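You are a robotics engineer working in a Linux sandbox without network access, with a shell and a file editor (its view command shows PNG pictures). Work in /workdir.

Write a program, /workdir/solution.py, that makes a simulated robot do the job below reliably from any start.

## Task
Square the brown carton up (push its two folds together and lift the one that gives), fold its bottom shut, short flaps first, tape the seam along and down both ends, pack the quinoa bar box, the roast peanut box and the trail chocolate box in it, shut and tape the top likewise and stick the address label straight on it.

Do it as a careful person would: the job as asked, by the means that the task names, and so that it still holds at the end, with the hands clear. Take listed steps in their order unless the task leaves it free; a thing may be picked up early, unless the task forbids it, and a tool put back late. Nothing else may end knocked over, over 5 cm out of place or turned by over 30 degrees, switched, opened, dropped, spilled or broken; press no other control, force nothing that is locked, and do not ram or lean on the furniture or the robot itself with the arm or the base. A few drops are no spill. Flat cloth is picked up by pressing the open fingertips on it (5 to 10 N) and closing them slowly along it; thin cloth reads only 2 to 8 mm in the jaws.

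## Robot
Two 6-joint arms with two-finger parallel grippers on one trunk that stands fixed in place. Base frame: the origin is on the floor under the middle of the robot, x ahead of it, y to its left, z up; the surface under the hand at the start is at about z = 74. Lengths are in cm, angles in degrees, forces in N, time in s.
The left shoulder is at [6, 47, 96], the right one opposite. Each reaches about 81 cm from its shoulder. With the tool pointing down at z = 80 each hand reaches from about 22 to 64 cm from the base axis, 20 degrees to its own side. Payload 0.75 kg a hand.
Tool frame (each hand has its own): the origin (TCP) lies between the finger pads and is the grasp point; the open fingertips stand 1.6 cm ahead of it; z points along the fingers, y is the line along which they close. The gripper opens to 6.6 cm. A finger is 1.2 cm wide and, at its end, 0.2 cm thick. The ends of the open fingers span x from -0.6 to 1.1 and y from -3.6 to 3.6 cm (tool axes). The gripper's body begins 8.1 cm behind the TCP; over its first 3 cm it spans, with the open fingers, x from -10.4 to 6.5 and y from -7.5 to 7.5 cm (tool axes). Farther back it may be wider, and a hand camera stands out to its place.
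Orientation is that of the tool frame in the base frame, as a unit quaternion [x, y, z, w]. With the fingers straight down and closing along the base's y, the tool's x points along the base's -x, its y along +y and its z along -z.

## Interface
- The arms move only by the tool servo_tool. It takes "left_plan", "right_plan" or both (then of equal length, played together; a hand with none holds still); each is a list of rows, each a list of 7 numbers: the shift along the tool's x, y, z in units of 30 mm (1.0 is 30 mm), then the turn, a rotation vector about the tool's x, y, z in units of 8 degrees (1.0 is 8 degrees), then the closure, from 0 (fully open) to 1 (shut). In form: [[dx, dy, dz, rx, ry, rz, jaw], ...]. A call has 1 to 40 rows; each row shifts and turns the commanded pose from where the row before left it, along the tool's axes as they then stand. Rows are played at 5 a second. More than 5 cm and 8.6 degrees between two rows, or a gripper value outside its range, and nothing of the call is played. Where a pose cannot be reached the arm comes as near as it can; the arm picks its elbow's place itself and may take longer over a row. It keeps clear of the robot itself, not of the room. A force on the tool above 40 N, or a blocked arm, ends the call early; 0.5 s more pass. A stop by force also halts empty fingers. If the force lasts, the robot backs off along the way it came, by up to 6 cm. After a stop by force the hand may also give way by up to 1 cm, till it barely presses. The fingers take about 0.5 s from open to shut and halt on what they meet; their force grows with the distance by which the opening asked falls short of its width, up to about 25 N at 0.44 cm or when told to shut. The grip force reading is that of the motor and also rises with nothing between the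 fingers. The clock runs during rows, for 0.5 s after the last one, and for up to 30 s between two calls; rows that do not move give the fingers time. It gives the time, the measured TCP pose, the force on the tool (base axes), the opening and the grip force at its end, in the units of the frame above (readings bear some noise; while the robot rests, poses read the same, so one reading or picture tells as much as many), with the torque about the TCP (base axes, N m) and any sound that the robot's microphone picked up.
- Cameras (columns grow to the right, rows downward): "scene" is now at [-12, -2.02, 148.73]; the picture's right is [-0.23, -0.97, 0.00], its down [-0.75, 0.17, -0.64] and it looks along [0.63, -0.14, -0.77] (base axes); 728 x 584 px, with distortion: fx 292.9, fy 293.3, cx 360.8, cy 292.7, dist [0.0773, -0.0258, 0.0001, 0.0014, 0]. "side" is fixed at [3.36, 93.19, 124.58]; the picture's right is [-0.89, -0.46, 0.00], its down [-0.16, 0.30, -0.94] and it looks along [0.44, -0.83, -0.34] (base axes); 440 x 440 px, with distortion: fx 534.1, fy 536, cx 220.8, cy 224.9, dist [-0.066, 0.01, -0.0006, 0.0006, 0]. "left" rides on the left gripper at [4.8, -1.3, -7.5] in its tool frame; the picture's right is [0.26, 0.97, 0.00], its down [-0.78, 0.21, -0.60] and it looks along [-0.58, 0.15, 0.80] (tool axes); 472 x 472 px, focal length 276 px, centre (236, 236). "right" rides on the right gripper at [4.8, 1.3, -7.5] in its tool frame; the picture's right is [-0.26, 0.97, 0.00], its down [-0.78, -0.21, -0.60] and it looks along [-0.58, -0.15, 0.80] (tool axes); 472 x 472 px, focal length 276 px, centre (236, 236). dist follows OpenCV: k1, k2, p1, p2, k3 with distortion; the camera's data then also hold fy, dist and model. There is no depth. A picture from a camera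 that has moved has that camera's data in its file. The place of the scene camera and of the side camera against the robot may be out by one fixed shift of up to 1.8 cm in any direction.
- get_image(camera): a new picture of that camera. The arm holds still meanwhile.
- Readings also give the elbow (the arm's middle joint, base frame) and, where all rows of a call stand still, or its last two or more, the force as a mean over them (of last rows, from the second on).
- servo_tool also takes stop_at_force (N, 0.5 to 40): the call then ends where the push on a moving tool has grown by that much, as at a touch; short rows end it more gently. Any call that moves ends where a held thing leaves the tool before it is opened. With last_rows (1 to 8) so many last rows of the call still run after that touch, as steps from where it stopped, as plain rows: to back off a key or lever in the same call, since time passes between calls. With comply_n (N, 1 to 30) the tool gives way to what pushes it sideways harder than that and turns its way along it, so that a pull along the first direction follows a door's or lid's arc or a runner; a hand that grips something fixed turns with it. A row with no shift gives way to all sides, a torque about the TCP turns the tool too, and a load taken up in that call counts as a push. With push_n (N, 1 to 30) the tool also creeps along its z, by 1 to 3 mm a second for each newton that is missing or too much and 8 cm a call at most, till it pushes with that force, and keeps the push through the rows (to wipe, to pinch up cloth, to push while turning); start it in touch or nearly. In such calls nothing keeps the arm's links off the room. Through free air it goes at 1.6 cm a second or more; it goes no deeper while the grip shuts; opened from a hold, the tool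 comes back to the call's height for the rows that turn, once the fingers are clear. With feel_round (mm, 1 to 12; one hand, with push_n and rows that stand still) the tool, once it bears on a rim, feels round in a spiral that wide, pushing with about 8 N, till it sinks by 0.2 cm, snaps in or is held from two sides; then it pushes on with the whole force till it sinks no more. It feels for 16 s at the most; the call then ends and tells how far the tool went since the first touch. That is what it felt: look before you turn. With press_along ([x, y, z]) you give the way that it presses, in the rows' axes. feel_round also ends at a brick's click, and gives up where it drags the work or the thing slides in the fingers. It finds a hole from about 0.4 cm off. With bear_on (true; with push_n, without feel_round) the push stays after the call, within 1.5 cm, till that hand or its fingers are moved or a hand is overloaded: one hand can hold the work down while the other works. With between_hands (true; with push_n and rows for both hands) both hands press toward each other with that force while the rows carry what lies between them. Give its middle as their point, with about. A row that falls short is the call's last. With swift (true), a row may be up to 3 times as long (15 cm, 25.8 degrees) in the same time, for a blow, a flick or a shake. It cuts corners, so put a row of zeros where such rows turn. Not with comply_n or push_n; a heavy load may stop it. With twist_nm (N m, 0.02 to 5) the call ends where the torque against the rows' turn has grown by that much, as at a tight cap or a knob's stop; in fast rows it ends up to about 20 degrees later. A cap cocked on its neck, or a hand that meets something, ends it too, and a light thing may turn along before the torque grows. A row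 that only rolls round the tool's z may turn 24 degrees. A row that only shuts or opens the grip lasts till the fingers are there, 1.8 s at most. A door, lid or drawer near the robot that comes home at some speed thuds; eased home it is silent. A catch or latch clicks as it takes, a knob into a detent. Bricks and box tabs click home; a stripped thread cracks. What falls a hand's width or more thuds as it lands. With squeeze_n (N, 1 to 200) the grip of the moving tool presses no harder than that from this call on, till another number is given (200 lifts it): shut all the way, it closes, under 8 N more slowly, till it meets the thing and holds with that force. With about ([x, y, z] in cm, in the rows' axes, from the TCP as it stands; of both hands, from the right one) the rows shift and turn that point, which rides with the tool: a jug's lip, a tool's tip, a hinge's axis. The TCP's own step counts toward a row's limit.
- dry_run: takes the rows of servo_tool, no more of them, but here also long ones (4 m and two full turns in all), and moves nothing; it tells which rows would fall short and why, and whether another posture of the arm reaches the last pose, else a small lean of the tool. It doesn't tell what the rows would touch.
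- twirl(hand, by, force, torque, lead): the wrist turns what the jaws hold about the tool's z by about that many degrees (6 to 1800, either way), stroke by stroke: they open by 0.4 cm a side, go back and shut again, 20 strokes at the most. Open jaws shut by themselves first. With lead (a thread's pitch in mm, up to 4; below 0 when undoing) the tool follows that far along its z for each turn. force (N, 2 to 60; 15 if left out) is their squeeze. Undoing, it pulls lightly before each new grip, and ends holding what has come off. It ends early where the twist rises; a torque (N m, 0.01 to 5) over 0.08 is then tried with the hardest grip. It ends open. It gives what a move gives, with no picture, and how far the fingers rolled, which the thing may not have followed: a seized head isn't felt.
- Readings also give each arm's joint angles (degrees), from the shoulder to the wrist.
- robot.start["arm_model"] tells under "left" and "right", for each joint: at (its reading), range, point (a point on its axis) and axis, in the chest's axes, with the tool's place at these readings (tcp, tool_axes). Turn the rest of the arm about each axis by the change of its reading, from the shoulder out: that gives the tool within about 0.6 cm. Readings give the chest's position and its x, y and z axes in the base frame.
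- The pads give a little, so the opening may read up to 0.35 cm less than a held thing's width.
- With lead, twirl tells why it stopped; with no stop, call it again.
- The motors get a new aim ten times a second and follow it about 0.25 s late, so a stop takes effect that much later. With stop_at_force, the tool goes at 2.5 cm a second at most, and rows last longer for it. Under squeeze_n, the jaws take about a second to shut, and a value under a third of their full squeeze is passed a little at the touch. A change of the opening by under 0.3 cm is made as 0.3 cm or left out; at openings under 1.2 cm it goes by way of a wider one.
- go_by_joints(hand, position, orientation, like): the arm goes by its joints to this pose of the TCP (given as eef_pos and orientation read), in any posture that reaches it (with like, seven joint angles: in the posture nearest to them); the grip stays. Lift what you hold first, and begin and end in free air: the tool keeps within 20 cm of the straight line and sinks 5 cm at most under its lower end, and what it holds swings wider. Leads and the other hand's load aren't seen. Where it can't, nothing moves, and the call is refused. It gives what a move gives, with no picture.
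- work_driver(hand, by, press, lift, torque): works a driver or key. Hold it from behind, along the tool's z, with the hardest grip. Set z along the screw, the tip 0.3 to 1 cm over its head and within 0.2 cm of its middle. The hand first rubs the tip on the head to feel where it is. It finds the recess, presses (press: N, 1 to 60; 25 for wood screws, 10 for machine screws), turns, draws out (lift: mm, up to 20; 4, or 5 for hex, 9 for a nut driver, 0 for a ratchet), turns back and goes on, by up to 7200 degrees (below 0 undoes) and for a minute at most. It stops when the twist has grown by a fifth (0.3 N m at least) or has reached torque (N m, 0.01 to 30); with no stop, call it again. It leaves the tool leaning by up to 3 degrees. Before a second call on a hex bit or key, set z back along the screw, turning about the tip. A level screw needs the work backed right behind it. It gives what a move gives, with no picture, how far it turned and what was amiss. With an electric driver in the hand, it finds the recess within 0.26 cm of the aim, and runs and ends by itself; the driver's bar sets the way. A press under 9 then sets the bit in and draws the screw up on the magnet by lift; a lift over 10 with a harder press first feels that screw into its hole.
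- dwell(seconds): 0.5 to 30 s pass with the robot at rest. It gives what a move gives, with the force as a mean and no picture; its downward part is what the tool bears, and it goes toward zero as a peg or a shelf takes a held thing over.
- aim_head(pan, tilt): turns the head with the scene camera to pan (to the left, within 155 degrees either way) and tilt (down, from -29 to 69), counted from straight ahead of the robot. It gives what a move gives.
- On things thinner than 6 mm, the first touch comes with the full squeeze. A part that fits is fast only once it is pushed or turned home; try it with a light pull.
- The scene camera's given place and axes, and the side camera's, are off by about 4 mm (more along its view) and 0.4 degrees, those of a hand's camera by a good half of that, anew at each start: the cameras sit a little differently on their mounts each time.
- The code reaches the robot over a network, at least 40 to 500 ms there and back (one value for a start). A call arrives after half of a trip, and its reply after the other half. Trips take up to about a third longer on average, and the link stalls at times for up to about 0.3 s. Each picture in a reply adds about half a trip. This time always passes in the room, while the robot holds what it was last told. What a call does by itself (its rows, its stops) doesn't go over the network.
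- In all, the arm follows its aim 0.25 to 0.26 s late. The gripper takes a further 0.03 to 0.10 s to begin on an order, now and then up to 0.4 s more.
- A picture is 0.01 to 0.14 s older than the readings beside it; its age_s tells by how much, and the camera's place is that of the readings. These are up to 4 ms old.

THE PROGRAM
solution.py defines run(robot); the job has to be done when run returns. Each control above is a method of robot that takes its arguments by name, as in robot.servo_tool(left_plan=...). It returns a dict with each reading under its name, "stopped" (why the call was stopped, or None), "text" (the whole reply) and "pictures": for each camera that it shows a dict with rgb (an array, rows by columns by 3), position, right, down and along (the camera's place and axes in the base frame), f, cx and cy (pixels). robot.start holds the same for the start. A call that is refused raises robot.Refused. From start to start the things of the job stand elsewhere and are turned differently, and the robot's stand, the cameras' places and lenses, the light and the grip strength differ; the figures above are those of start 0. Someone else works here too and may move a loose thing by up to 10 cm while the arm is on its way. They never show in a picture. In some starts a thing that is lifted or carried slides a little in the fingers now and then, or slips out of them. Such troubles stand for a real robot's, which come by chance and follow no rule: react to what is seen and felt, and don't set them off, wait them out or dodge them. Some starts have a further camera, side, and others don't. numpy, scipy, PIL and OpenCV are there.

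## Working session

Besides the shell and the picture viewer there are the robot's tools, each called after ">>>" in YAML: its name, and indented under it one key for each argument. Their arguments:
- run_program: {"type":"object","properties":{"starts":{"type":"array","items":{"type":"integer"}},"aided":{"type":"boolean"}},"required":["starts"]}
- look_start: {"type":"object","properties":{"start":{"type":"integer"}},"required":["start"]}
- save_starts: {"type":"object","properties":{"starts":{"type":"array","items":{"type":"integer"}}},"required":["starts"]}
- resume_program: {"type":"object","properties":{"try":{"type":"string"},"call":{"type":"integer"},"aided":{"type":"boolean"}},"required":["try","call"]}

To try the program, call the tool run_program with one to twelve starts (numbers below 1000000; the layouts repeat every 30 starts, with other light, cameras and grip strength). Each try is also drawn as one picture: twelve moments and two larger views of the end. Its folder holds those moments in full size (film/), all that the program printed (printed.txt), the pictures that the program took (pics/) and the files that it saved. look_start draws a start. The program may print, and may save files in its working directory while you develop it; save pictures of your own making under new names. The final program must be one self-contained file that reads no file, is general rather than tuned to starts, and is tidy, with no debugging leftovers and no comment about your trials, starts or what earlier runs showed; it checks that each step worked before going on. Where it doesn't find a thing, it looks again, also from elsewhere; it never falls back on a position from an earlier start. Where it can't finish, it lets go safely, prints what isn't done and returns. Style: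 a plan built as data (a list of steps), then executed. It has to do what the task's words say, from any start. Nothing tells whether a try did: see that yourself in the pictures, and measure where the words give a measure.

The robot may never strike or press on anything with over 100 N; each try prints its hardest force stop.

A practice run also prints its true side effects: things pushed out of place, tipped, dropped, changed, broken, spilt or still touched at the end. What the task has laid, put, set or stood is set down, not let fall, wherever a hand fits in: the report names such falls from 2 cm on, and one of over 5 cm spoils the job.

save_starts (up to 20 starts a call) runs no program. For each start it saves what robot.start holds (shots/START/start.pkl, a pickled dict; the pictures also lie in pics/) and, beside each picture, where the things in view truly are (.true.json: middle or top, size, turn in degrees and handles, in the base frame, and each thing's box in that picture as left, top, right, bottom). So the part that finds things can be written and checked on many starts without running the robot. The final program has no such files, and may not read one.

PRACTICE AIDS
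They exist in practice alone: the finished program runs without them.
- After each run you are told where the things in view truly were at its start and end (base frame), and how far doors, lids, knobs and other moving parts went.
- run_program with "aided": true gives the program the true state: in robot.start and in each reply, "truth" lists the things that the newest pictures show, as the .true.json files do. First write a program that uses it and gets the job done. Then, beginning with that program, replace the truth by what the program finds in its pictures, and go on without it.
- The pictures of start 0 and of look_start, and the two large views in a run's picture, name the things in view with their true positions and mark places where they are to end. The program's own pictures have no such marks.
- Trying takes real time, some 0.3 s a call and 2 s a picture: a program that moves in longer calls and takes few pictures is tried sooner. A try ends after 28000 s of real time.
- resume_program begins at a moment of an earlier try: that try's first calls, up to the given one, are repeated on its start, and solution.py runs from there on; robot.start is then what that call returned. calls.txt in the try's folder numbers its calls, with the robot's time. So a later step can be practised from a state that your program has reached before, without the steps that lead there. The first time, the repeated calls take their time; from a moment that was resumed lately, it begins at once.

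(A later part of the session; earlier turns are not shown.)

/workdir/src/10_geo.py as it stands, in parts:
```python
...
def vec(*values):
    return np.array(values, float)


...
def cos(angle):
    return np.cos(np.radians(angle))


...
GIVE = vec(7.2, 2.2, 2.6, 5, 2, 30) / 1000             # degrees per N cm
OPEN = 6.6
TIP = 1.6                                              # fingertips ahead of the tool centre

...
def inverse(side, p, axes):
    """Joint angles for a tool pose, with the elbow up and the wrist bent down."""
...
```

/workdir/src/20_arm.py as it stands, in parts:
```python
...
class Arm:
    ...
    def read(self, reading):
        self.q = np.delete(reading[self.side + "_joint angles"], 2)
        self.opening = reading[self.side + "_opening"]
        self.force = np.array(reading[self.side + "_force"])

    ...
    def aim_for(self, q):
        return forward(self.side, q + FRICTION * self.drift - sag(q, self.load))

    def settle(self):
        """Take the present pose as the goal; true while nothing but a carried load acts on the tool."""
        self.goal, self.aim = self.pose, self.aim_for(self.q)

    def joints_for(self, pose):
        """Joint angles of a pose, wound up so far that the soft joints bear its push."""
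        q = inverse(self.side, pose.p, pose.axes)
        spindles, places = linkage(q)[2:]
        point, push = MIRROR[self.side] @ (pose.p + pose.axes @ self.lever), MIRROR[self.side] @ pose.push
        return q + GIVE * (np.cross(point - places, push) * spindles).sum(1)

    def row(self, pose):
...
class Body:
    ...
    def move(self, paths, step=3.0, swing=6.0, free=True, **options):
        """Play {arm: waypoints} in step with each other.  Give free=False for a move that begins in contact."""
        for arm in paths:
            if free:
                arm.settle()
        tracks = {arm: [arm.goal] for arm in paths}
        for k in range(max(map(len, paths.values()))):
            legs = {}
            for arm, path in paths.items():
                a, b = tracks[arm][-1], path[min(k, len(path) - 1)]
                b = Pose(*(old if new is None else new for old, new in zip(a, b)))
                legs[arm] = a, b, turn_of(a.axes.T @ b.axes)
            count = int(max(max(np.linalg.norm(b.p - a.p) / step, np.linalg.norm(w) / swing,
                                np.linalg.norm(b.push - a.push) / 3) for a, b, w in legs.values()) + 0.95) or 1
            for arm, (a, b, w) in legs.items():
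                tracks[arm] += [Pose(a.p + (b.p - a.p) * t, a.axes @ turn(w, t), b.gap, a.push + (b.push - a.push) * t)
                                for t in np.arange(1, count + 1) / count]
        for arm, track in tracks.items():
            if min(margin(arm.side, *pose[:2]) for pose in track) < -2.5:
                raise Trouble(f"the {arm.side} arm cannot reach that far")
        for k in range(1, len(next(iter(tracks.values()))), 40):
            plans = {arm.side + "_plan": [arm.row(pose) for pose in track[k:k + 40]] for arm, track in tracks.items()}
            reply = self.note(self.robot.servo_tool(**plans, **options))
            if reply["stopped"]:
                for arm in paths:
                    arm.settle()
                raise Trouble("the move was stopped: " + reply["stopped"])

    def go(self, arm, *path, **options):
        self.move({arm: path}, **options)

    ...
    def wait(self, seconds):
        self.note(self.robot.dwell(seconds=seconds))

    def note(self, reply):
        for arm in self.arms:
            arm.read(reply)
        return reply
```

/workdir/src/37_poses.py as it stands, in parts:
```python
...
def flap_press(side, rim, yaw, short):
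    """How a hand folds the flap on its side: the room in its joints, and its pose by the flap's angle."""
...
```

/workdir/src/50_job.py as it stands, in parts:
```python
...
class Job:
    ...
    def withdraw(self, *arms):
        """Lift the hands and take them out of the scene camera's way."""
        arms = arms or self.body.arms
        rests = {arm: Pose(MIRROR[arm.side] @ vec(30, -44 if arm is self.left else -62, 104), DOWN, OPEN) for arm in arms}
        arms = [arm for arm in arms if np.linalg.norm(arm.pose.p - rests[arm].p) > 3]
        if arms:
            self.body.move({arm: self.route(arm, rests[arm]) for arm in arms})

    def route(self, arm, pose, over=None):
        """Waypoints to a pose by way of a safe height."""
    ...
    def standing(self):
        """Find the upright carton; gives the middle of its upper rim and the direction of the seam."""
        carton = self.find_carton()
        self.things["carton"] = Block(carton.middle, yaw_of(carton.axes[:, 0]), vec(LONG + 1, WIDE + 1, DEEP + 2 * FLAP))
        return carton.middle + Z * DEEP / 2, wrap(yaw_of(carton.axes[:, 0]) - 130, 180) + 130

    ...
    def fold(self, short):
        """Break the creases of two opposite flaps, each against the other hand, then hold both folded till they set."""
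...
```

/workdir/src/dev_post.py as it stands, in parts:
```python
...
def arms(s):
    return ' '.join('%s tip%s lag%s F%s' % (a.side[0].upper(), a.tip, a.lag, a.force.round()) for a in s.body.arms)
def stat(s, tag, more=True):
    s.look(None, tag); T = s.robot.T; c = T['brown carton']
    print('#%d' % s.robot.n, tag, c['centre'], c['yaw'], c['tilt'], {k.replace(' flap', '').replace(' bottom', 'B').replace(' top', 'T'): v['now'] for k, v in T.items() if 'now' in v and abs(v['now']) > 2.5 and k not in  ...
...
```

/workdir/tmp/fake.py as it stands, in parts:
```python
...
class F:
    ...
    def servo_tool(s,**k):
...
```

```bash
cd /workdir && cat src/30_cal.py src/dev_pre.py src/dev_post.py exp/truth.py tmp/mk.py
```

```text
# ---------------------------------------------------------------- cameras

class View:
    """A picture with its camera's pose."""

    def __init__(self, picture, arm=None):
        self.rgb, self.arm, self.q = picture["rgb"], arm, None if arm is None else arm.q
        self.matrix = np.array([[picture["f"], 0, picture["cx"] - 0.5],
                                [0, picture.get("fy", picture["f"]), picture["cy"] - 0.5], [0, 0, 1]])
        self.dist = np.array(picture.get("dist", [0] * 5), float)
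        axes = np.column_stack([picture[k] for k in ("right", "down", "along")])
        self.given = np.array(picture["position"], float), Rotation.from_matrix(axes).as_matrix()
        self.origin, self.axes = self.given

    def correct(self, mount, zero=None):
        """Set the true pose from the errors of the camera's mount and of the joints that carry it."""
        origin, axes = self.given
        origin, axes = origin + axes @ mount[:3], axes @ turn(mount[3:])
        if self.arm is not None:
            (p0, axes0), (p1, axes1) = forward(self.arm.side, self.q), forward(self.arm.side, self.q + zero)
            origin, axes = p1 + axes1 @ axes0.T @ (origin - p0), axes1 @ axes0.T @ axes
        self.origin, self.axes = origin, axes
        return self

    def project(self, points):
        local = (np.asarray(points, float) - self.origin) @ self.axes
        x, y = np.moveaxis(local[..., :2] / np.maximum(local[..., 2:], 0.3), -1, 0).clip(-2.0, 2.0)
        k1, k2, p1, p2, _ = self.dist
        r = np.minimum(x * x + y * y, 2.6)
        gain = 1 + k1 * r + k2 * r * r
        bent = np.stack([x * gain + 2 * p1 * x * y + p2 * (r + 2 * x * x),
                         y * gain + 2 * p2 * x * y + p1 * (r + 2 * y * y)], -1)
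        return bent * np.diag(self.matrix)[:2] + self.matrix[:2, 2]

    def sights(self, pixels):
        """Unit rays through pixels, in the camera's axes."""
        flat = cv2.undistortPoints(np.asarray(pixels, float).reshape(-1, 1, 2), self.matrix, self.dist)[:, 0]
        return unit(np.c_[flat, np.ones(len(flat))])

    def on_plane(self, pixels, z):
        rays = self.sights(pixels) @ self.axes.T
        return self.origin + rays * (z - self.origin[2]) / rays[:, 2:]


def match_views(views):
    """Pairs of rays from two views that see the same spot: view numbers and rays in camera axes."""
    sift, matcher, found, pairs = cv2.SIFT_create(2000, contrastThreshold=0.015), cv2.BFMatcher(), [], []
    for view in views:
        spots, looks = sift.detectAndCompute(cv2.cvtColor(view.rgb, cv2.COLOR_RGB2GRAY), None)
        found.append((view.sights([np.subtract(spot.pt, 0.25) for spot in spots]), looks))
    for i, j in zip(*np.triu_indices(len(views), 1)):
        best = matcher.knnMatch(found[i][1], found[j][1], k=2)
        good = np.array([(m.queryIdx, m.trainIdx) for m, n in best if m.distance < 0.75 * n.distance], int)
        if len(good) < 12:
            continue
        a, b = found[i][0][good[:, 0]], found[j][0][good[:, 1]]
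        plane = unit(np.cross(views[j].origin - views[i].origin, a @ views[i].axes.T))
        keep = (abs((plane * (b @ views[j].axes.T)).sum(1)) < 0.16) & (np.linalg.norm(a - b, axis=1) > 0.02)
        a, b = a[keep], b[keep]
        if len(a) < 12:
            continue
        keep = cv2.findEssentialMat(a[:, :2] / a[:, 2:], b[:, :2] / b[:, 2:], np.eye(3), cv2.RANSAC, 0.999, 0.004)[1]
        if keep is not None and keep.sum() >= 10:
            keep = np.flatnonzero(keep)
            keep = keep[::len(keep) // 100 + 1]
            pairs.append(np.c_[np.tile([i, j], (len(keep), 1)), a[keep], b[keep]])
    if not pairs:
        raise Trouble("the cameras see nothing in common")
    pairs = np.vstack(pairs)
    return pairs[:, 0].astype(int), pairs[:, 1].astype(int), pairs[:, 2:5], pairs[:, 5:]


def solve_errors(views):
    """Joint zeros and camera mounts that make all views agree: rows for left, right and the scene camera."""
    first, second, a, b = match_views(views)
    joints, mount = [0.6, 0.6, 0.6, 2.0, 2.0, 2.0], [0.2, 0.2, 0.35, 0.2, 0.2, 0.2]
    spread = np.array([mount + joints, mount + joints, [1.2, 1.2, 1.2, 0.4, 0.4, 0.4] + [1e-6] * 6])

    def misses(x):
        errors = x.reshape(3, 12) * spread
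        for view in views:
            row = errors[2 if view.arm is None else int(view.arm.side == "right")]
            view.correct(row[:6], row[6:])
        origins, axes = np.array([v.origin for v in views]), np.array([v.axes for v in views])
        base = unit(origins[second] - origins[first])
        u, v = np.einsum("kij,kj->ki", axes[first], a), np.einsum("kij,kj->ki", axes[second], b)
        nu, nv = np.cross(base, u), np.cross(base, v)
        return 280 * (nu * v).sum(1) / np.sqrt((nu * nu).sum(1) + (nv * nv).sum(1) + 1e-4)

    x = np.zeros(36)
    for scale in (20, 6, 2, 0.8, 0.5):
        weight = 0.6 / (1 + (misses(x) / scale) ** 2)
        x = least_squares(lambda y: np.r_[misses(y) * weight, y], x, max_nfev=4).x
    return x.reshape(3, 12) * spread, int((abs(misses(x)) < 0.7).sum()), len(a)


# ---------------------------------------------------------------- DEV
import sys, pickle, base64, traceback, zlib
np.set_printoptions(precision=1, suppress=True, linewidth=170)
class Proxy:
    def __init__(s, r, n=0):
        s.r, s.n, s.start, s.Refused, s.T, s.log, s.views, s.snaps, s.fresh, s.step = r, n, r.start, r.Refused, {}, [], [], {}, {}, ''
        s.note(r.start)
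    def note(s, r):
        s.fresh = {t['name'].replace('brown carton ', ''): t for t in r.get('truth', [])}; s.T.update(s.fresh)
    def __getattr__(s, k):
        def f(**kw):
            s.n += 1; r = getattr(s.r, k)(**kw); s.note(r)
            if k != 'get_image':
                s.log.append(dict(n=s.n, k=k, aim={a.side: a.aim for a in s.arms}, goal={a.side: tuple(a.goal) for a in s.arms}, r={a: b for a, b in r.items() if a not in ('pictures', 'truth')}))
                x = [l for l in r.get('text', '').split('\n') if l and not l.startswith(('left', 'right', 'chest', 'head', 'time', 'stop', 'truth'))]
                if x: print('   #%d' % s.n, ' '.join(x)[:200])
            return r
        return f
    def save(s): pickle.dump(dict(log=s.log, views=s.views, snaps=s.snaps), open('log.pkl', 'wb'))

_look = Job.look
def look(s, arm=None, tag=''):
    v = _look(s, arm); r = s.robot; name = '%03d%s%s.png' % (r.n, 's' if arm is None else arm.side[0], tag)
    cv2.imwrite(name, v.rgb[:, :, ::-1])
    r.views.append(dict(name=name, step=getattr(r, 'step', ''), origin=v.origin, axes=v.axes, matrix=v.matrix, dist=v.dist, truth=r.fresh, side=arm and arm.side,
                        q={a.side: a.q + a.zero for a in s.body.arms}, gap={a.side: a.opening for a in s.body.arms}, world=plain(s.__dict__)))
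    return v
Job.look = look
def plain(d):
    f = lambda v: (type(v).__name__, *map(f, v)) if hasattr(v, '_fields') else {k: f(x) for k, x in v.items()} if isinstance(v, dict) else v
    return {k: f(v) for k, v in d.items() if k not in ('robot', 'body', 'left', 'right', 'survey')}
def unplain(d):
    f = lambda v: globals()[v[0]](*map(f, v[1:])) if isinstance(v, tuple) and v and isinstance(v[0], str) and v[0][0].isupper() else {k: f(x) for k, x in v.items()} if isinstance(v, dict) else v
    return {k: f(v) for k, v in d.items()}
def snap(s, name):
    r = s.robot; r.snaps[name] = dict(n=r.n, job=plain(s.__dict__), arms=[plain(a.__dict__) for a in s.body.arms], T=dict(r.T), reading=r.log[-1]['r'] if r.log else SNAP and SNAP['reading'])
def arms(s):
    return ' '.join('%s tip%s lag%s F%s' % (a.side[0].upper(), a.tip, a.lag, a.force.round()) for a in s.body.arms)
def stat(s, tag, more=True):
    s.look(None, tag); T = s.robot.T; c = T['brown carton']
    print('#%d' % s.robot.n, tag, c['centre'], c['yaw'], c['tilt'], {k.replace(' flap', '').replace(' bottom', 'B').replace(' top', 'T'): v['now'] for k, v in T.items() if 'now' in v and abs(v['now']) > 2.5 and k not in ('back wall', 'right wall')}, arms(s) if more else '')
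def run(robot):
    if SNAP:
        robot.start = {**SNAP['reading'], **robot.start}
    r = Proxy(robot, SNAP['n'] if SNAP else 0); job = Job(r); r.arms = job.body.arms
    if SNAP:
        job.__dict__.update(unplain(SNAP['job'])); r.T = {**SNAP['T'], **r.T}
        for a, d in zip(job.body.arms, SNAP['arms']): a.__dict__.update(unplain(d))
    try:
        dev(job)
    except Exception:
        tb = traceback.extract_tb(sys.exc_info()[2]); print('>> #%d' % r.n, repr(sys.exc_info()[1]), [(f.name, f.lineno) for f in tb[3:]], tb[-1].line[:150], arms(job))
    snap(job, 'end'); r.save(); print('end at call', r.n)
def do(job, *steps):
    for st in steps:
        st = st if isinstance(st, tuple) else (st,); name = '_'.join(str(x).split()[0] for x in st if not isinstance(x, np.ndarray)); snap(job, name); job.robot.step = name; print('--', name, 'from call', job.robot.n)
        getattr(job, st[0])(*st[1:])
def _blk(t): return Block(vec(*t['centre']), t['yaw'], vec(*t['size']))
def survey(s):
    T = s.robot.T; q = T['quinoa bar box']['centre']; p = T['roast peanut box']['centre']
    s.corner = vec(32.5 if q[0] > 39 else 27, 35.5 if p[1] > 7 else 25.5, TABLE); L = _blk(T['address label'])
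    s.things['label'] = L; s.things['feeder'] = Block(L.middle + heading(L.yaw + 90) * 2.6 - Z * 3.8, L.yaw, vec(12, 11.8, 7.5))
    s.things['gun'] = _blk(next(v for k, v in T.items() if 'gun' in k))
def find_boxes(s):
    s.look()
    for k in BOXES: s.things[k] = _blk(s.robot.T[k])
def refine_box(s, name, arm): s.look(arm); s.things[name] = _blk(s.robot.T[name]); return True
def find_flat(s):
    s.look(); c = s.robot.T['brown carton']; print('flat', c['centre'], c['yaw']); return at_height(c['centre'], TABLE) - 11 * heading(c['yaw']), c['yaw']
Job.take_stock, Job.find_boxes, Job.refine_box, Job.find_flat = survey, find_boxes, refine_box, find_flat
if 'FAKE' in globals(): solve_errors = lambda v: (np.zeros((3, 12)), 999, 999)
def true_carton(s):
    T = s.robot.T; c = T['brown carton']; L = heading(c['yaw']); d = vec(*T['inside']['top']) - c['centre']; d -= L * (d @ L)
    W = turn(L, -np.degrees(np.arctan2(4.5, 7.6))) @ unit(d); B = np.cross(L, W)
    k = np.argmax(abs(vec(W[2], B[2]))); W, B = (Z * np.sign(W[2]), np.cross(L, Z * np.sign(W[2]))) if k == 0 else (np.cross(Z * np.sign(B[2]), L), Z * np.sign(B[2]))
    return Carton(c['centre'] + W * 7.67 + L * 7.5 * cos(wall(s)), np.column_stack([L, W, B]))
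def find_carton(s):
    s.look()
    if 'FAKE' not in globals() or not hasattr(s, 'carton'): s.carton = true_carton(s)
    return s.carton
Job.find_carton = find_carton
def wall(s):
    F = s.robot.fresh
    return next((v for v in [F[k]['now'] if k != 'back wall' else 180 - F[k]['now'] for k in ('left wall', 'right wall', 'back wall') if k in F]), s.robot.T['left wall']['now'])
def gauge_gun(s):
    s.look(); g = s.robot.T['red tape gun']; P = s.right.pose; G = P.axes @ s.gun_hold; d = G.T @ (vec(*g['centre']) - g['handles'][0])
    phi = -np.degrees(np.arctan2(d[2], d[0])) if 'FAKE' not in globals() else 10; print('pivot', phi)
    R = s.gun_hold @ turn(Y, phi) @ s.gun_hold.T; s.gun_hold = R @ s.gun_hold; s.right.lever = R @ s.right.lever
Job.gauge_gun = gauge_gun
# mk.py exp [run snapshot]: development build -> solution.py, then the kinematic check
import sys,pickle,glob,base64,zlib,subprocess
src=''.join(open(f).read() for f in sorted(glob.glob('src/[0-8]*.py')))+open('src/dev_pre.py').read()
if len(sys.argv)>3:
    S=pickle.load(open(f'runs/{sys.argv[2]}/log.pkl','rb'))['snaps'][sys.argv[3]]; print('resume',sys.argv[2],'call',S['n'])
    src+=f'SNAP=pickle.loads(zlib.decompress(base64.b64decode({base64.b64encode(zlib.compress(pickle.dumps(S)))!r})))\n'
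else: src+='SNAP=None\n'
open('solution.py','w').write(src+open('src/dev_post.py').read()+open('exp/truth.py').read()+open(f'exp/{sys.argv[1]}.py').read())
```

```bash
cd /workdir && cat exp/f1.py exp/f6.py exp/gs.py exp/f7.py exp/f8.py; sed -n 700,740p runs/034_start3/solution.py; cat tmp/lg.py tmp/tile.py
```

```text
def dev(job):
    do(job,'calibrate','take_stock'); print(job.left.zero,job.right.zero,job.head)
    do(job,*[('set_aside',n,k) for k,n in enumerate(BOXES)],'draw_flat','square_up')
def gs(job, tag):
    job.look(None, tag); T = job.robot.T; c = T['brown carton']; g = T['red tape gun']; r = job.right; P = r.pose
    G = P.axes @ job.gun_hold
    print('#%d' % job.robot.n, tag, c['centre'], c['yaw'], c['tilt'], [T[k + ' bottom flap']['now'] for k in ('front', 'back')], 'gun', G.T @ (g['centre'] - P.p), G.T @ (g['handles'][0] - P.p), 'o', r.opening, 'lag', r.goal.p + r.goal.axes @ r.lever - P.p - P.axes @ r.lever, r.force.round(), 'L', job.left.lag, job.left.force.round(), [k for k in job.robot.fresh if 'tape' in k and 'gun' not in k] or '')
def dev(job):
    body, left, right = job.body, job.left, job.right
    right.load = 3.0; right.settle()
    rim, yaw = job.standing(); t = heading(yaw); top = rim + Z * 0.4; lf = heading(yaw - 90); R = 1.2; H = 11.35
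    def hold(y, up=0.0, f=0, p=24): return tip_pose(top + t * 2 + lf * y + Z * (0.6 + up), frame(-lf * cos(p) - Z * sin(p), x=-Z), OPEN, -Z * f)
    body.go(left, *job.route(left, hold(-2.5, 6), 99))
    body.go(left, hold(-2.5, 3, 4), hold(-2.5, 0, 8), hold(-2.5, 0, 13), step=0.7); gs(job, 'held')
    rim, yaw = job.standing(); t = heading(yaw); top = rim + Z * 0.4
    G = lambda s, z, lean, n=Z, f=0, d=0: job.rolling(top + t * s + Z * z, t, lean, -n * f + d * np.cross(np.cross(Z, t), n))
    def bend(s, a, lean, f, d=2): n = Z * cos(a) + t * sin(a); return G(s + R * sin(a), R * cos(a), lean, n, f, d)
    body.go(right, *right.through(inverse('right', *G(-H - R - 2, 2, 0)[:2]))); job.gauge_gun()
    body.go(right, G(-H - R - 2, -5.5, -3), step=1.5); gs(job, 'over'); snap(job, 'over')
    body.go(right, G(-H - R, -5.5, -3), G(-H - R, -5.5, -3, -t, 2), step=0.5); gs(job, 'wall2')
    body.go(right, G(-H - R, -5.5, -3, -t, 4), step=0.5, free=False); gs(job, 'wall4')
    body.go(right, bend(-H, -90, 0, 4), step=0.7, free=False); gs(job, 'wallup')
    body.go(right, bend(-H, -60, 0, 3), bend(-H, -30, 3, 3), bend(-H, 0, 6, 5), G(-6, R, 10, Z, 8, 3), step=0.5, free=False); gs(job, 'top0')
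    body.go(left, hold(-2.5, 0, 0), hold(-2.5, 2), hold(5, 2, 0, 35), hold(5, 0, 0, 35), hold(5, 0, 15, 35), step=1.0, free=False); gs(job, 'aside')
    body.go(right, G(4, R, 20, Z, 8, 3), step=0.8, free=False); gs(job, 'top1')
    body.go(right, bend(H, 0, 40, 7), step=0.7, swing=4, free=False); gs(job, 'edge'); snap(job, 'edge')
    body.go(right, bend(H, 30, 50, 6), bend(H, 60, 60, 5), bend(H, 90, 62, 5), G(H + R, -5.5, 62, t, 5, 2), step=0.5, swing=4, free=False); gs(job, 'down'); snap(job, 'down')
    for l in (50, 40, 30):
        body.go(right, G(H + R + max(0, 42 - l) * 0.05, -5.5, l, t, 4), step=0.7, swing=4, free=False); gs(job, 'l%d' % l)
    body.go(right, G(H + R + 4, -5.5, 30), step=1, free=False); gs(job, 'off')
    body.go(right, G(H + R + 4, 8, 25), G(0, 6, 10), step=1, free=False)
    body.go(left, hold(5, 4), hold(12, 10), free=False); gs(job, 'end')
def gs(job, tag):
    job.look(None, tag); T = job.robot.T; c = T['brown carton']; g = T['red tape gun']; r = job.right; P = r.pose
    G = P.axes @ job.gun_hold
    print('#%d' % job.robot.n, tag, c['centre'], c['yaw'], c['tilt'], [T[k + ' bottom flap']['now'] for k in ('front', 'back')], 'gun', G.T @ (g['centre'] - P.p), G.T @ (g['handles'][0] - P.p), 'o', r.opening, 'lag', r.goal.p + r.goal.axes @ r.lever - P.p - P.axes @ r.lever, r.force.round(), 'L', job.left.lag, job.left.force.round(), [k for k in job.robot.fresh if 'tape' in k and 'gun' not in k] or '')
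def dev(job):
    do(job, ('fold', True), ('swing', vec(42, -12, 0), 136), ('fold', False), 'take_gun')
def st2(job, tag):
    job.look(None, tag); T = job.robot.T; c = T['brown carton']
    print(tag, c['centre'], c['yaw'], c['tilt'], [T[k]['now'] for k in ('left wall', 'left bottom flap', 'right bottom flap', 'front bottom flap', 'back bottom flap')], *['%s lag%s F%s' % (a.side[0].upper(), a.lag, a.force.round()) for a in job.body.arms])
def dev(job):
    body, (rim, yaw) = job.body, job.standing(); short = True; st2(job, 's')
    presses = {arm: flap_press(arm.side, rim, yaw, short)[1] for arm in body.arms}
    folding = [(0, 0, 2), (0, 0)] + [(angle,) for angle in range(10, 81, 10)] + [(65, 0.5), (45, 0), (35, 0, 1.5)]
    backing = [(0, 0, 2, True), (0, 0, 0, True)] + [(0, cos(angle), 0, True) for angle in range(10, 81, 10)]
    backing += [(0, 0.1, 0, True), (0, 0, 0, True), (0, 0, 2, True)]
    def play(left, right, **options):
        body.move({arm: [press(*stage) for stage in stages] for (arm, press), stages in zip(presses.items(), (left, right))}, step=0.8, **options)
    body.move({arm: job.route(arm, presses[arm](0, 0, 3, arm is job.left)) for arm in body.arms})
    play(backing, folding); st2(job, 'one')
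    play([(0, 0, 2)], [(0, 0, 2)])
    for a, b in list(zip(folding, backing))[:10]:
        play([a], [b], free=False); st2(job, 'a%d' % a[0])
        self.body.go(arm, *way, last._replace(gap=0.0), step=1.2, swing=4, free=False)
        self.body.go(arm, Pose(gap=OPEN), free=False)
        self.body.go(arm, backed(last, 5))
        self.carton = Carton(at_height(spot, self.carton.middle[2]), turn(Z, seam - yaw) @ self.carton.axes)
        self.withdraw(arm); stat(self, 'swung', 0)

    def fold(self, short):
        """Fold two opposite flaps in at once, so that the carton stays where it is."""
        rim, yaw = self.standing()
        out = heading(yaw if short else yaw - 90)
        outs, half, moment = {self.left: out, self.right: -out}, (LONG if short else WIDE) / 2, 22 if short else 30

        def press(arm, angle, share=1.0, off=0.0):
            up, normal = Z * cos(angle) - outs[arm] * sin(angle), outs[arm] * cos(angle) + Z * sin(angle)
            pitch = np.interp(angle, [0, 90, 145], [15, 45 if short else 35, 68])
            radius = np.interp(angle, [30, 100, 135], [6, 4.2, 3.6]) if short else 5.5
            axes = frame(-outs[arm] * cos(pitch) - Z * sin(pitch), x=-Z)
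            tip = rim + outs[arm] * half + up * radius + normal * (CARD + off + 0.6 * abs(axes[:, 0] @ normal))
            return tip_pose(tip, axes, OPEN, -normal * share * moment / radius)

        def play(stages, **options):
            self.body.move({arm: [press(arm, *stage) for stage in stages] for arm in outs}, **options)

        last = 145 if short else 90
        self.body.move({arm: self.route(arm, press(arm, 0, 0, 3)) for arm in outs})
        play([(0, 0)] + [(angle,) for angle in np.linspace(10, last, last // 10)], step=0.8); stat(self, 'folded')
        self.body.wait(12)
        play([(angle, 0) for angle in range(last - 10, last - 61, -10)] + [(last - 60, 0, 2)], step=1.0, free=False)
        stat(self, 'let', 0); self.withdraw()

    # ------------------------------------------------------------ taping

    def gun_grip(self):
        gun = self.things["gun"]
        return Pose(at_height(gun.middle + gun.axes @ vec(-4.3, -1.8, 0), 75.9),
                    frame(heading(gun.yaw, 55), y=gun.axes[:, 1]), OPEN)

    def take_gun(self):
        arm, grip = self.right, self.gun_grip()
        self.body.go(arm, *self.route(arm, backed(grip, 7)))
        self.body.go(arm, grip, step=1.0)
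# lg.py run from to : readings
import sys,pickle,numpy as np
np.set_printoptions(precision=1,suppress=True,linewidth=200)
L=pickle.load(open(f'runs/{sys.argv[1]}/log.pkl','rb'))['log']
for e in L:
    if int(sys.argv[2])<=e['n']<=int(sys.argv[3]):
        r=e['r']; print(e['n'],e['k'][:5],r['time_s'],*['%s p%s F%s o%.2f'%(h[0].upper(),np.array(r[h+'_eef_pos']),np.array(r[h+'_force']).round(),r[h+'_opening']) for h in (sys.argv[4:] or ('left','right'))],r.get('stopped') or '')
import cv2,sys,numpy as np,os
# usage: tile.py out cols scale file[:rot][@x0,y0,x1,y1] ...
out,cols,sc=sys.argv[1],int(sys.argv[2]),float(sys.argv[3]); ims=[]
for a in sys.argv[4:]:
    crop=None; rot=0
    if '@' in a: a,c=a.split('@'); crop=[int(x) for x in c.split(',')]
    if ':' in a: a,r=a.split(':'); rot=int(r)
    im=cv2.imread(a)
    if im is None: print('missing',a); continue
    if crop: im=im[crop[1]:crop[3],crop[0]:crop[2]]
    im=np.ascontiguousarray(np.rot90(im,rot//90))
    im=cv2.resize(im,None,fx=sc,fy=sc,interpolation=cv2.INTER_CUBIC if sc>1 else cv2.INTER_AREA)
    cv2.putText(im,os.path.basename(a)[:-4],(3,14),0,0.5,(0,0,0),3); cv2.putText(im,os.path.basename(a)[:-4],(3,14),0,0.5,(0,255,255),1)
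    ims.append(im)
H=max(i.shape[0] for i in ims); W=max(i.shape[1] for i in ims)
rows=(len(ims)+cols-1)//cols; g=np.zeros((H*rows,W*cols,3),np.uint8)
for k,im in enumerate(ims): g[k//cols*H:k//cols*H+im.shape[0],k%cols*W:k%cols*W+im.shape[1]]=im
cv2.imwrite(out,g); print(g.shape)
```

View /workdir/start0/pics/000_scene.png

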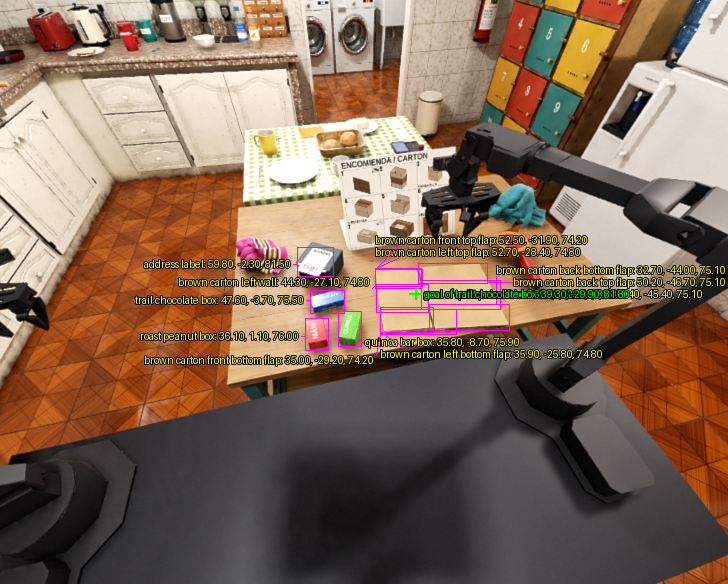

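```bash
cd /workdir && cat runs/043_start3/printed.txt | cut -c1-200; ls runs/043_start3; cat tmp/k7.py; cat tmp/fake.py
```

```text
s [36.3, -8.7, 86.6] -88.0 90 [83.1, -0.0, -0.0, 0.0, -0.0] L lag[ 0.1 -0.2 -0.3] F[ 3. -0.  2.] R lag[ 0.2 -0.1 -0.1] F[ 2. -1.  2.]
one [36.2, -9.3, 86.6] -87.0 90 [89.3, -0.0, 35.5, 0.0, -0.0] L lag[0.2 0.2 0.3] F[ 4. -3. -2.] R lag[ 0.1 -0.   0.2] F[ 4.  1. -2.]
a0 [36.2, -9.3, 86.6] -87.0 90 [89.3, -0.0, 35.5, 0.0, -0.0] L lag[-0.1 -0.   0. ] F[ 0. -0. -3.] R lag[-0.2  0.1 -0.1] F[ 2. -1.  0.]
a0 [36.2, -9.3, 86.6] -87.0 90 [89.3, -0.0, 35.5, 0.0, -0.0] L lag[-0.1 -0.1 -0.3] F[-4.  4.  1.] R lag[-0.2  0.1 -0.1] F[-3. -1.  1.]
a10 [36.2, -9.3, 86.7] -86.0 90 [88.4, 9.0, 35.5, 0.0, -0.0] L lag[-0.1 -0.1  0.1] F[-3.  4.  0.] R lag[-0.2 -0.2 -0.1] F[-1. -2.  0.]
a20 [34.8, -9.5, 86.6] -79.0 90 [81.6, 14.8, 35.5, 0.0, -3.1] L lag[-0.3 -0.3  0.2] F[-3.  8.  2.] R lag[-0.2 -0.2 -0.1] F[-1. -4. -0.]
a30 [34.7, -9.8, 86.8] -78.0 90 [79.6, 17.5, 35.5, -0.7, -4.6] L lag[-0.7 -0.7  0. ] F[-4.  9.  3.] R lag[-0.4  0.1 -0.1] F[-2. -5.  1.]
a40 [35.1, -10.0, 86.6] -78.0 90 [79.7, 21.6, 35.5, -1.4, -4.5] L lag[-1.  -1.   0.1] F[-4. 11.  3.] R lag[-0.6  0.5 -0.1] F[-3. -5.  2.]
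a50 [35.4, -10.2, 86.6] -79.0 90 [79.9, 24.6, 35.5, -2.0, -4.4] L lag[-1.3 -1.2 -0.3] F[-4. 11.  6.] R lag[-0.7  0.7 -0.1] F[-3. -6.  2.]
a60 [35.6, -10.3, 86.6] -80.0 90 [80.0, 27.2, 35.5, -2.4, -4.3] L lag[-1.6 -1.2 -0.9] F[-6. 13. 12.] R lag[-0.9  0.9 -0.1] F[-1. -6.  1.]
a70 [35.8, -10.3, 86.6] -80.0 90 [80.1, 33.7, 35.5, -3.8, -4.3] L lag[-1.7 -1.3 -1. ] F[-6. 12. 11.] R lag[-1.   1.  -0.1] F[-1. -6.  1.]
a80 [36.0, -10.3, 86.6] -81.0 90 [80.2, 35.0, 35.5, -4.0, -4.5] L lag[-2.  -1.3 -1.7] F[-8. 12. 16.] R lag[-1.   1.1 -0.1] F[ 0. -5.  2.]
end at call 164
139s.png
140ss.png
143sone.png
146sa0.png
148sa0.png
150sa10.png
152sa20.png
154sa30.png
156sa40.png
158sa50.png
160sa60.png
162sa70.png
164sa80.png
calls.txt
film
film.png
log.pkl
pics
printed.txt
solution.py
exec(''.join(open(f).read() for f in ('src/10_geo.py','src/20_arm.py','src/35_room.py','src/37_poses.py')))
np.set_printoptions(precision=0,suppress=True,linewidth=170)
def gun(roller,t,g,al=42):
    u=-Z*cos(g)-t*sin(g); w=np.cross(Z,t); v=np.cross(w,u)
    return Pose(roller-18.45*u+3.25*v-.7*w,frame(u*cos(al)-w*sin(al),y=-v),0)
def path(c,t,l0,l1,l2):
    return [(c-t*14.5+Z*2,l0),(c-t*14.5-Z*5.5,l0),(c-t*12.55,l0),(c-t*11+Z*1.2,(l0+l1)/2),(c-t*6+Z*1.2,l1),(c+Z*1.2,l1),(c+t*5+Z*1.2,l1),(c+t*11+Z*1.2,(2*l1+l2)/3),(c+t*12.2+Z*.8,(l1+2*l2)/3),(c+t*12.55,l2),(c+t*12.55-Z*5.5,l2),(c+t*12.55-Z*5.5,35)]
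for cx,cy in ((42,-9),(42,-12),(42,-15),(36.5,-12),(36.5,-15),(36.5,-18)):
  for top in (91.6,84.4):
    out=[]
    for psi in (132,138,144):
        t=heading(psi); c=vec(cx,cy,top); ok=[]
        for l0 in (-75,-60,-45,-30,-15,0):
            Q=np.array([inverse('right',*gun(p,t,l)[:2]) for p,l in path(c+.4*Z,t,l0,0,62)])
            m=min((Q-LOWEST).min(),(HIGHEST-Q).min())
            if m>1 and abs(np.diff(Q,axis=0)).max()<100: ok.append(l0)
        f=[flap_press(s,c,psi,sh)[0] for sh in (False,) for s in ('left','right')]
        out.append(f'{psi}:{(ok[0],ok[-1]) if ok else "--"}'+str(np.array(f+[reach('left',[straddle(c,psi,5),straddle(c,psi)]),reach('left',[steady(c,psi,4)])])))
    print(cx,cy,top,*out)
# kinematic stand-in: fake.py [start]
import sys,pickle,numpy as np,os,io,contextlib,json,glob
from scipy.spatial.transform import Rotation as Rot
G={'FAKE':True}; exec(open('solution.py').read(),G)
class F:
    class Refused(Exception): pass
    def __init__(s,r):
        s.start=dict(r); s.r=dict(r); s.c={}; s.d={}
        for i,h in enumerate(('left','right')):
            q=np.delete(r[h+'_joint angles'],2); s.d[h]=G['SNAP']['arms'][i]['drift'] if G['SNAP'] else np.zeros(6); s.c[h]=G['SNAP']['arms'][i]['aim'] if G['SNAP'] else G['forward'](h,q-G['sag'](q))
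    def servo_tool(s,**k):
        for h in('left','right'):
            for row in k.get(h+'_plan',[]):
                p,R=s.c[h]; row=np.array(row)
                if not k.get('swift') and(np.linalg.norm(row[:3])*3>5 or np.linalg.norm(row[3:6])*8>8.6): print('!! long row',row)
                s.c[h]=p+R@row[:3]*3,R@Rot.from_rotvec(np.radians(row[3:6]*8)).as_matrix(); q=G['inverse'](h,*s.c[h]); q=q+G['sag'](q)
                old=np.delete(s.r[h+'_joint angles'],2); q=np.clip(old,q-G['FRICTION'],q+G['FRICTION'])
                if abs(q-old).max()>30: print('!! jump',h,old.round(),q.round())
                s.r[h+'_joint angles']=list(np.insert(q,2,0)); s.r[h+'_opening']=6.6*(1-row[6])
        s.r['stopped']=None; return dict(s.r)
    def get_image(s,camera): return dict(pictures={camera:dict(rgb=np.zeros((8,8,3),np.uint8),f=1,cx=1,cy=1,position=[0,0,0],right=[1,0,0],down=[0,1,0],along=[0,0,1])})
    def dwell(s,**k): return dict(s.r)
    aim_head=dwell
if G['SNAP']: r=dict(G['SNAP']['reading'],text='')
else:
    s=sys.argv[1]; r=pickle.load(open(f'shots/{s}/start.pkl','rb')); r['text']=''; r['truth']=[t for f in glob.glob(f'shots/{s}/pics/*.true.json') for t in json.load(open(f))['things']]
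os.makedirs('/tmp/fk',exist_ok=True); os.chdir('/tmp/fk')
o=io.StringIO()
with contextlib.redirect_stdout(o): G['run'](F(r))
o=o.getvalue(); print(o[o.index('>>'):] if '>>' in o else '\n'.join(l for l in o.split('\n') if l.startswith('!!')) or 'kinematics ok')
```

```bash
cd /workdir && R=runs/043_start3; python3 tmp/tile.py tmp/a.png 2 2.5 $R/150sa10.png@230,220,470,400 $R/152sa20.png@230,220,470,400 $R/156sa40.png@230,220,470,400 $R/164sa80.png@230,220,470,400; python3 tmp/k7.py
```

```text
(900, 1200, 3)
42 -9 91.6 132:--[13. 12. 33. 17.] 138:(-30, 0)[12.  9. 33. 14.] 144:(-15, 0)[10. 15. 31. 11.]
42 -9 84.4 132:--[12. 11. 23.  7.] 138:(-45, 0)[11.  9. 26. 15.] 144:(-30, 0)[10.  8. 26. 14.]
42 -12 91.6 132:(-60, 0)[ 8. 13. 28. 18.] 138:(-30, 0)[15. 10. 26. 16.] 144:(-15, 0)[14. 16. 23. 14.]
42 -12 84.4 132:(-60, 0)[ 8. 10. 23.  9.] 138:(-45, 0)[ 7.  8. 22.  8.] 144:(-30, 0)[ 7.  7. 20. 15.]
42 -15 91.6 132:(-60, 0)[11. 14. 14. -6.] 138:(-30, 0)[ 8. 12.  9. 15.] 144:(-15, 0)[14. 17.  0. 14.]
42 -15 84.4 132:(-60, 0)[ 4.  9. 17.  9.] 138:(-45, 0)[ 9.  8. 15.  9.] 144:(-30, 0)[ 9.  6. 13.  7.]
36.5 -12 91.6 132:(-75, 0)[11.  6. 33. 14.] 138:(-75, 0)[10. 12. 32. 10.] 144:(-45, 0)[17. 10. 30. 23.]
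36.5 -12 84.4 132:(-75, 0)[11.  2. 25. 15.] 138:(-60, 0)[10.  6. 27. 14.] 144:(-45, 0)[ 9. 10. 25.  7.]
36.5 -15 91.6 132:(-75, 0)[15.  8. 27. 15.] 138:(-60, 0)[13. 13. 24. 12.] 144:(-45, 0)[10. 11. 19.  9.]
36.5 -15 84.4 132:(-60, 0)[ 7.  1. 22.  6.] 138:(-60, 0)[12.  5. 21. 14.] 144:(-45, 0)[11.  9. 19. 13.]
36.5 -18 91.6 132:(-75, 0)[15. 10.  9. 12.] 138:(-60, 0)[13.  8.  1. 11.] 144:(-45, 0)[ 10.  12. -13.   9.]
36.5 -18 84.4 132:(-60, 0)[ 8. -0. 15.  7.] 138:(-60, 0)[ 8.  4. 13. 14.] 144:(-45, 0)[ 6.  8. 10. 13.]
```

View /workdir/tmp/a.png

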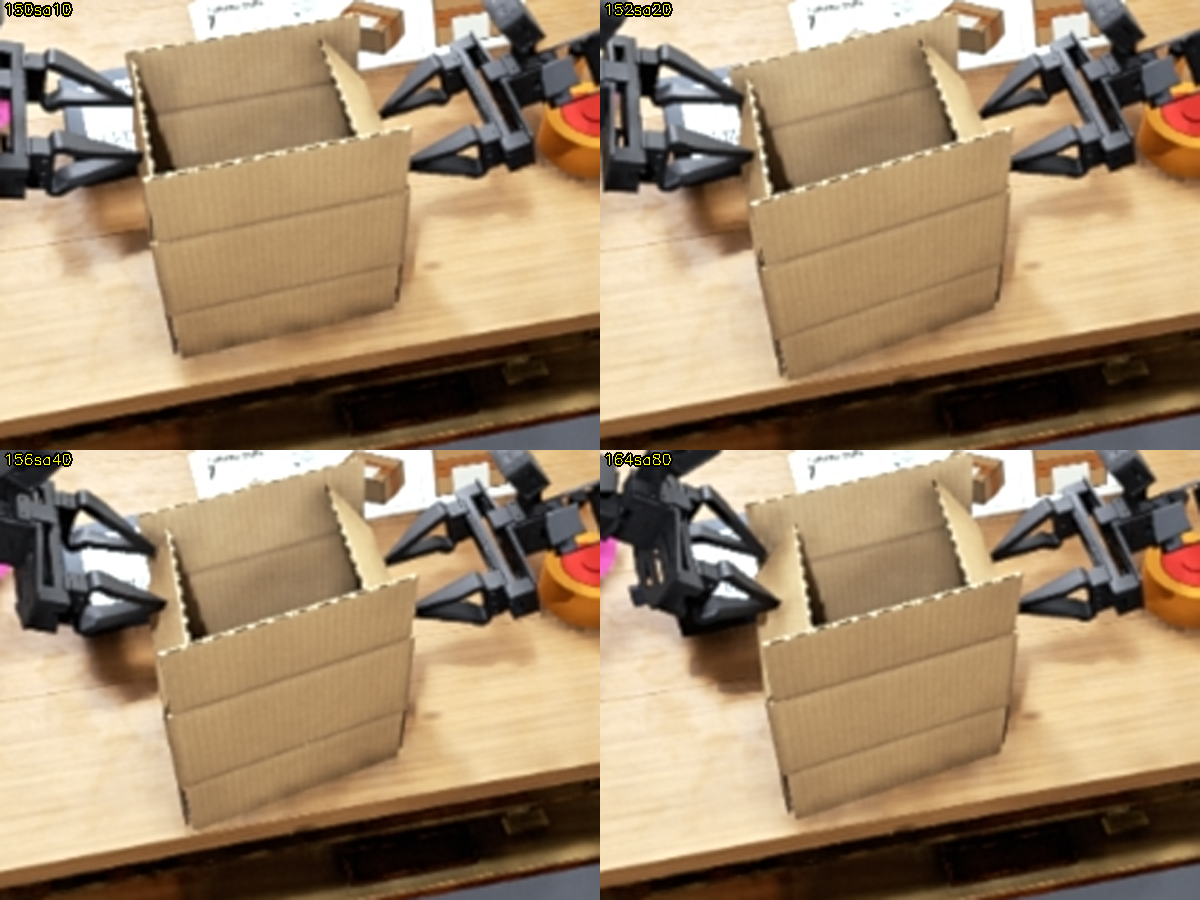

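```bash
cd /workdir && cat runs/026_start3/printed.txt | cut -c1-220; ls runs/026_start3; cat runs/028_start3/printed.txt | cut -c1-220
```

```text
-- square_up from call 102
flat [42.5, -11.6, 74.2] -96.0
#107 pinch [42.6, -11.3, 74.2] -96.0 0 {} L tip[43.6 -0.9 75. ] lag[ 0.1  0.5 -0.4] F[-0. 10. -1.] R tip[ 39.7 -37.6  74.8] lag[ 0.  -0.2 -0. ] F[  2. -10.  -2.]
#109 a28 [42.6, -11.2, 76.1] -96.0 10 {} L tip[43.7 -0.9 75. ] lag[ 0.   0.5 -0.5] F[-1. 15. -0.] R tip[ 40.2 -36.9  81.4] lag[-0.3  0.9 -0. ] F[  0. -16.  -0.]
0.12282022018633398
#111 a35 [42.6, -11.5, 74.2] -95.0 0 {'left wall': 38.1} L tip[43.6 -0.9 75. ] lag[ 0.1  0.6 -0.5] F[ 1. 15. -2.] R tip[ 40.2 -34.6  83.5] lag[-0.1 -0.5 -0.5] F[ -2. -12.   3.]
2.0572208165807666
#113 a85 [42.6, -11.6, 74.2] -96.0 0 {'left wall': 85.8} L tip[43.8 -0.5 74.7] lag[-0.1  0.1 -0.1] F[-1.  3.  9.] R tip[ 41.3 -24.2  89.4] lag[-0.1 -0.2 -0.1] F[-4. -3. 11.]
#116 top [42.6, -11.6, 74.2] -96.0 0 {'left wall': 85.9} L tip[43.  -8.3 90.3] lag[-0.1  0.1 -0.1] F[-1.  1. 15.] R tip[ 41.3 -24.1  89.4] lag[-0.1 -0.2 -0.1] F[-3. -5. 10.]
#118 handed [42.6, -11.6, 74.2] -96.0 0 {'left wall': 80.4} L tip[42.9 -8.4 90.3] lag[-0.1  0.2 -0. ] F[ 1. -2. 15.] R tip[ 41.1 -27.6  93. ] lag[-0.2 -0.1 -0.1] F[ 2.  0. -2.]
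#120 a135 [42.4, -13.2, 75.5] -96.0 7 {'left wall': 135.0} L tip[44.1  4.4 85.1] lag[-0.  -0.4  0.7] F[2. 0. 2.] R tip[ 41.1 -27.6  93.1] lag[-0.2 -0.1 -0.2] F[ 1.  1. -3.]
#123 back [41.8, -15.6, 74.2] -99.0 0 {'left wall': 92.2} L tip[43.3 -7.1 92. ] lag[-0.3 -0.1  0.3] F[ 1.  0. -2.] R tip[ 41.1 -27.6  93.1] lag[-0.2 -0.1 -0.2] F[ 1.  0. -2.]
#125 rest [41.8, -15.6, 74.2] -99.0 0 {'left wall': 92.2} L tip[ 29.8  43.9 102.6] lag[ 0.2  0.1 -0.2] F[ 2. -1.  2.] R tip[ 29.8 -62.  102.1] lag[0.2 0.  0.3] F[-2.  1. -2.]
#127 later [41.8, -15.6, 74.2] -99.0 0 {'left wall': 92.2} L tip[ 29.8  44.  102.6] lag[ 0.2  0.  -0.2] F[ 3. -0.  1.] R tip[ 29.8 -62.  102.1] lag[0.2 0.  0.3] F[-3.  2. -2.]
end at call 127
103s.png
107spinch.png
109sa28.png
111sa35.png
113sa85.png
116stop.png
118shanded.png
120sa135.png
123sback.png
125srest.png
127slater.png
calls.txt
film
film.png
log.pkl
pics
printed.txt
solution.py
-- stand_up from call 127
grips [(array([ 1. , -0.2, -0. ]), array([-0.2, -1. , -0. ])), (array([-1. , -0.2,  0.1]), array([ 0.2, -0.8,  0.5]))]
#131 held [41.8, -15.5, 74.2] -99.0 0 {'left wall': 90.3} L tip[40.3 -3.9 82. ] lag[ 0.1  0.1 -0.1] F[-2.  8.  1.] R tip[ 36.7 -26.4  81.8] lag[ 0.1 -0.   0.1] F[-3. -6.  1.]
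#133 mid [37.6, -12.7, 82.8] -94.0 39 {'left wall': 86.5} L tip[40.8 -1.8 90.3] lag[0.4 0.2 0.4] F[ 0.  5. -4.] R tip[ 38.7 -24.4  91.6] lag[ 0.2 -0.  -0.1] F[-1. -6. -2.]
#135 down [36.2, -8.8, 87.5] -88.0 95 {'backT': 13.3, 'left wall': 83.5} L tip[44.3  1.7 90.4] lag[ 0.2  0.3 -0.6] F[-5.  8.  5.] R tip[ 44.4 -21.   90.4] lag[ 0.1  0.1 -0.6] F[-4. -5.  5.]
#138 up [36.3, -8.7, 86.6] -88.0 90 {'left wall': 83.1} L tip[ 29.9  44.2 102.7] lag[ 0.1 -0.2 -0.3] F[ 3. -0.  2.] R tip[ 29.8 -61.9 102.5] lag[ 0.2 -0.1 -0.1] F[ 2. -1.  2.]
Carton(middle=array([44. , -8.4, 86.6]), axes=array([[ 0.,  1.,  0.],
       [-1.,  0.,  0.],
       [-0., -0.,  1.]]))
end at call 138
```

```bash
cd /workdir && python3 - <<'E'
import re
p='src/20_arm.py'; s=open(p).read()
s=s.replace("""        self.goal, self.aim = self.pose, self.aim_for(self.q)
""","""        self.goal, self.aim, self.strain = self.pose, self.aim_for(self.q), np.zeros(6)
""")
s=s.replace("""        return q + GIVE * (np.cross(point - places, push) * spindles).sum(1)
""","""        return q + self.strain + GIVE * (np.cross(point - places, push) * spindles).sum(1)

    def stiffen(self):
        \"\"\"Wind the joints up by what they lag, against a force that was not foreseen.\"\"\"
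        short = inverse(self.side, *self.goal[:2]) - self.q - self.zero
        self.strain = np.clip(self.strain + 0.8 * short * (STRAIN > 0), -STRAIN, STRAIN)
""")
s=s.replace("""            reply = self.note(self.robot.servo_tool(**plans, **options))
""","""            reply = self.note(self.robot.servo_tool(**plans, **options))
""")
s=s.replace("""    def go(self, arm, *path, **options):
""","""    def insist(self, paths, **options):
        \"\"\"Play waypoints one by one, each time making up for the lag so far.\"\"\"
        for stage in zip(*paths.values()):
            self.move({arm: [pose] for arm, pose in zip(paths, stage)}, free=False, **options)
            for arm in paths:
                arm.stiffen()

    def relax(self):
        for arm in self.arms:
            arm.strain = np.zeros(6)

    def go(self, arm, *path, **options):
""")
open(p,'w').write(s)
p='src/10_geo.py'; s=open(p).read()
s=s.replace("OPEN = 6.6\n","STRAIN = vec(3, 1.5, 1.5, 0, 0, 0)                     # most degrees of wind-up against a lag\nOPEN = 6.6\n")
open(p,'w').write(s)
p='src/50_job.py'; s=open(p).read()
a=s.index("    def fold(self, short):"); b=s.index("    # ------------------------------------------------------------ taping")
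s=s[:a]+'''    def fold(self, short):
        """Fold two opposite flaps, each while the other hand backs the carton, and hold them till they set."""
        body, (rim, yaw) = self.body, self.standing()
        presses = {arm: flap_press(arm.side, rim, yaw, short)[1] for arm in body.arms}

        def paths(stages):
            return {arm: [presses[arm](*stage) for stage in way] for arm, way in stages.items()}

        body.move({arm: self.route(arm, presses[arm](0, 0, 3, arm is self.left)) for arm in body.arms})
        angles = range(10, 111 if short else 91, 10)
        for folding, backing in (body.arms[::-1], body.arms):
            body.move(paths({folding: [(0, 0, 2), (0, 0)], backing: [(0, 0, 2, True), (0, 0, 0, True)]}), step=0.8)
            body.insist(paths({folding: [(angle,) for angle in angles], backing: [(0, max(cos(angle), 0), 0, True) for angle in angles]}), step=0.8)
            stat(self, 'down')
            body.wait(10)
            body.relax()
            body.move(paths({folding: [(angles[-1] - 15, 0.4), (55, 0), (45, 0, 1.5)], backing: [(0, 0, 1, True), (0, 0, 2, True)]}), step=0.8, free=False)
            stat(self, 'let', 0)
        if short:
            angles = (70, 80, 90, 100, 110, 120, 130, 138, 145)
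            body.move(paths({self.left: [(50, 0, 1.5), (60, 0)], self.right: [(0, 0, 2.5), (20, 0, 1.5), (40, 0, 1.5), (60, 0)]}), step=0.8)
            body.move(paths({arm: [(angle,) for angle in angles] for arm in body.arms}), step=0.8, free=False); stat(self, 'both')
            body.wait(12)
            body.move(paths({arm: [(angle, 0) for angle in range(135, 84, -10)] + [(85, 0, 2)] for arm in body.arms}), step=0.8, free=False)
        self.withdraw(); stat(self, 'folded', 0)

'''+s[b:]
open(p,'w').write(s)
E
python3 tmp/mk.py f7 028_start3 end && python3 tmp/fake.py
```

```text
resume 028_start3 call 138
kinematics ok
```

```bash
cd /workdir && python3 - <<'E'
p='src/50_job.py'; s=open(p).read()
s=s.replace("presses[arm](0, 0, 3, arm is self.left))","presses[arm](0, 0, 3))")
s=s.replace("backing: [(0, 0, 2, True), (0, 0, 0, True)]}), step=0.8)","backing: [(0, 0, 2), (0, 0, 2, True), (0, 0, 0, True)]}), step=0.8)")
s=s.replace("folding: [(0, 0, 2), (0, 0)], backing","folding: [(0, 0, 2), (0, 0, 2), (0, 0)], backing")
open(p,'w').write(s)
E
python3 tmp/mk.py f7 028_start3 end && python3 tmp/fake.py
```

```text
resume 028_start3 call 138
kinematics ok
```

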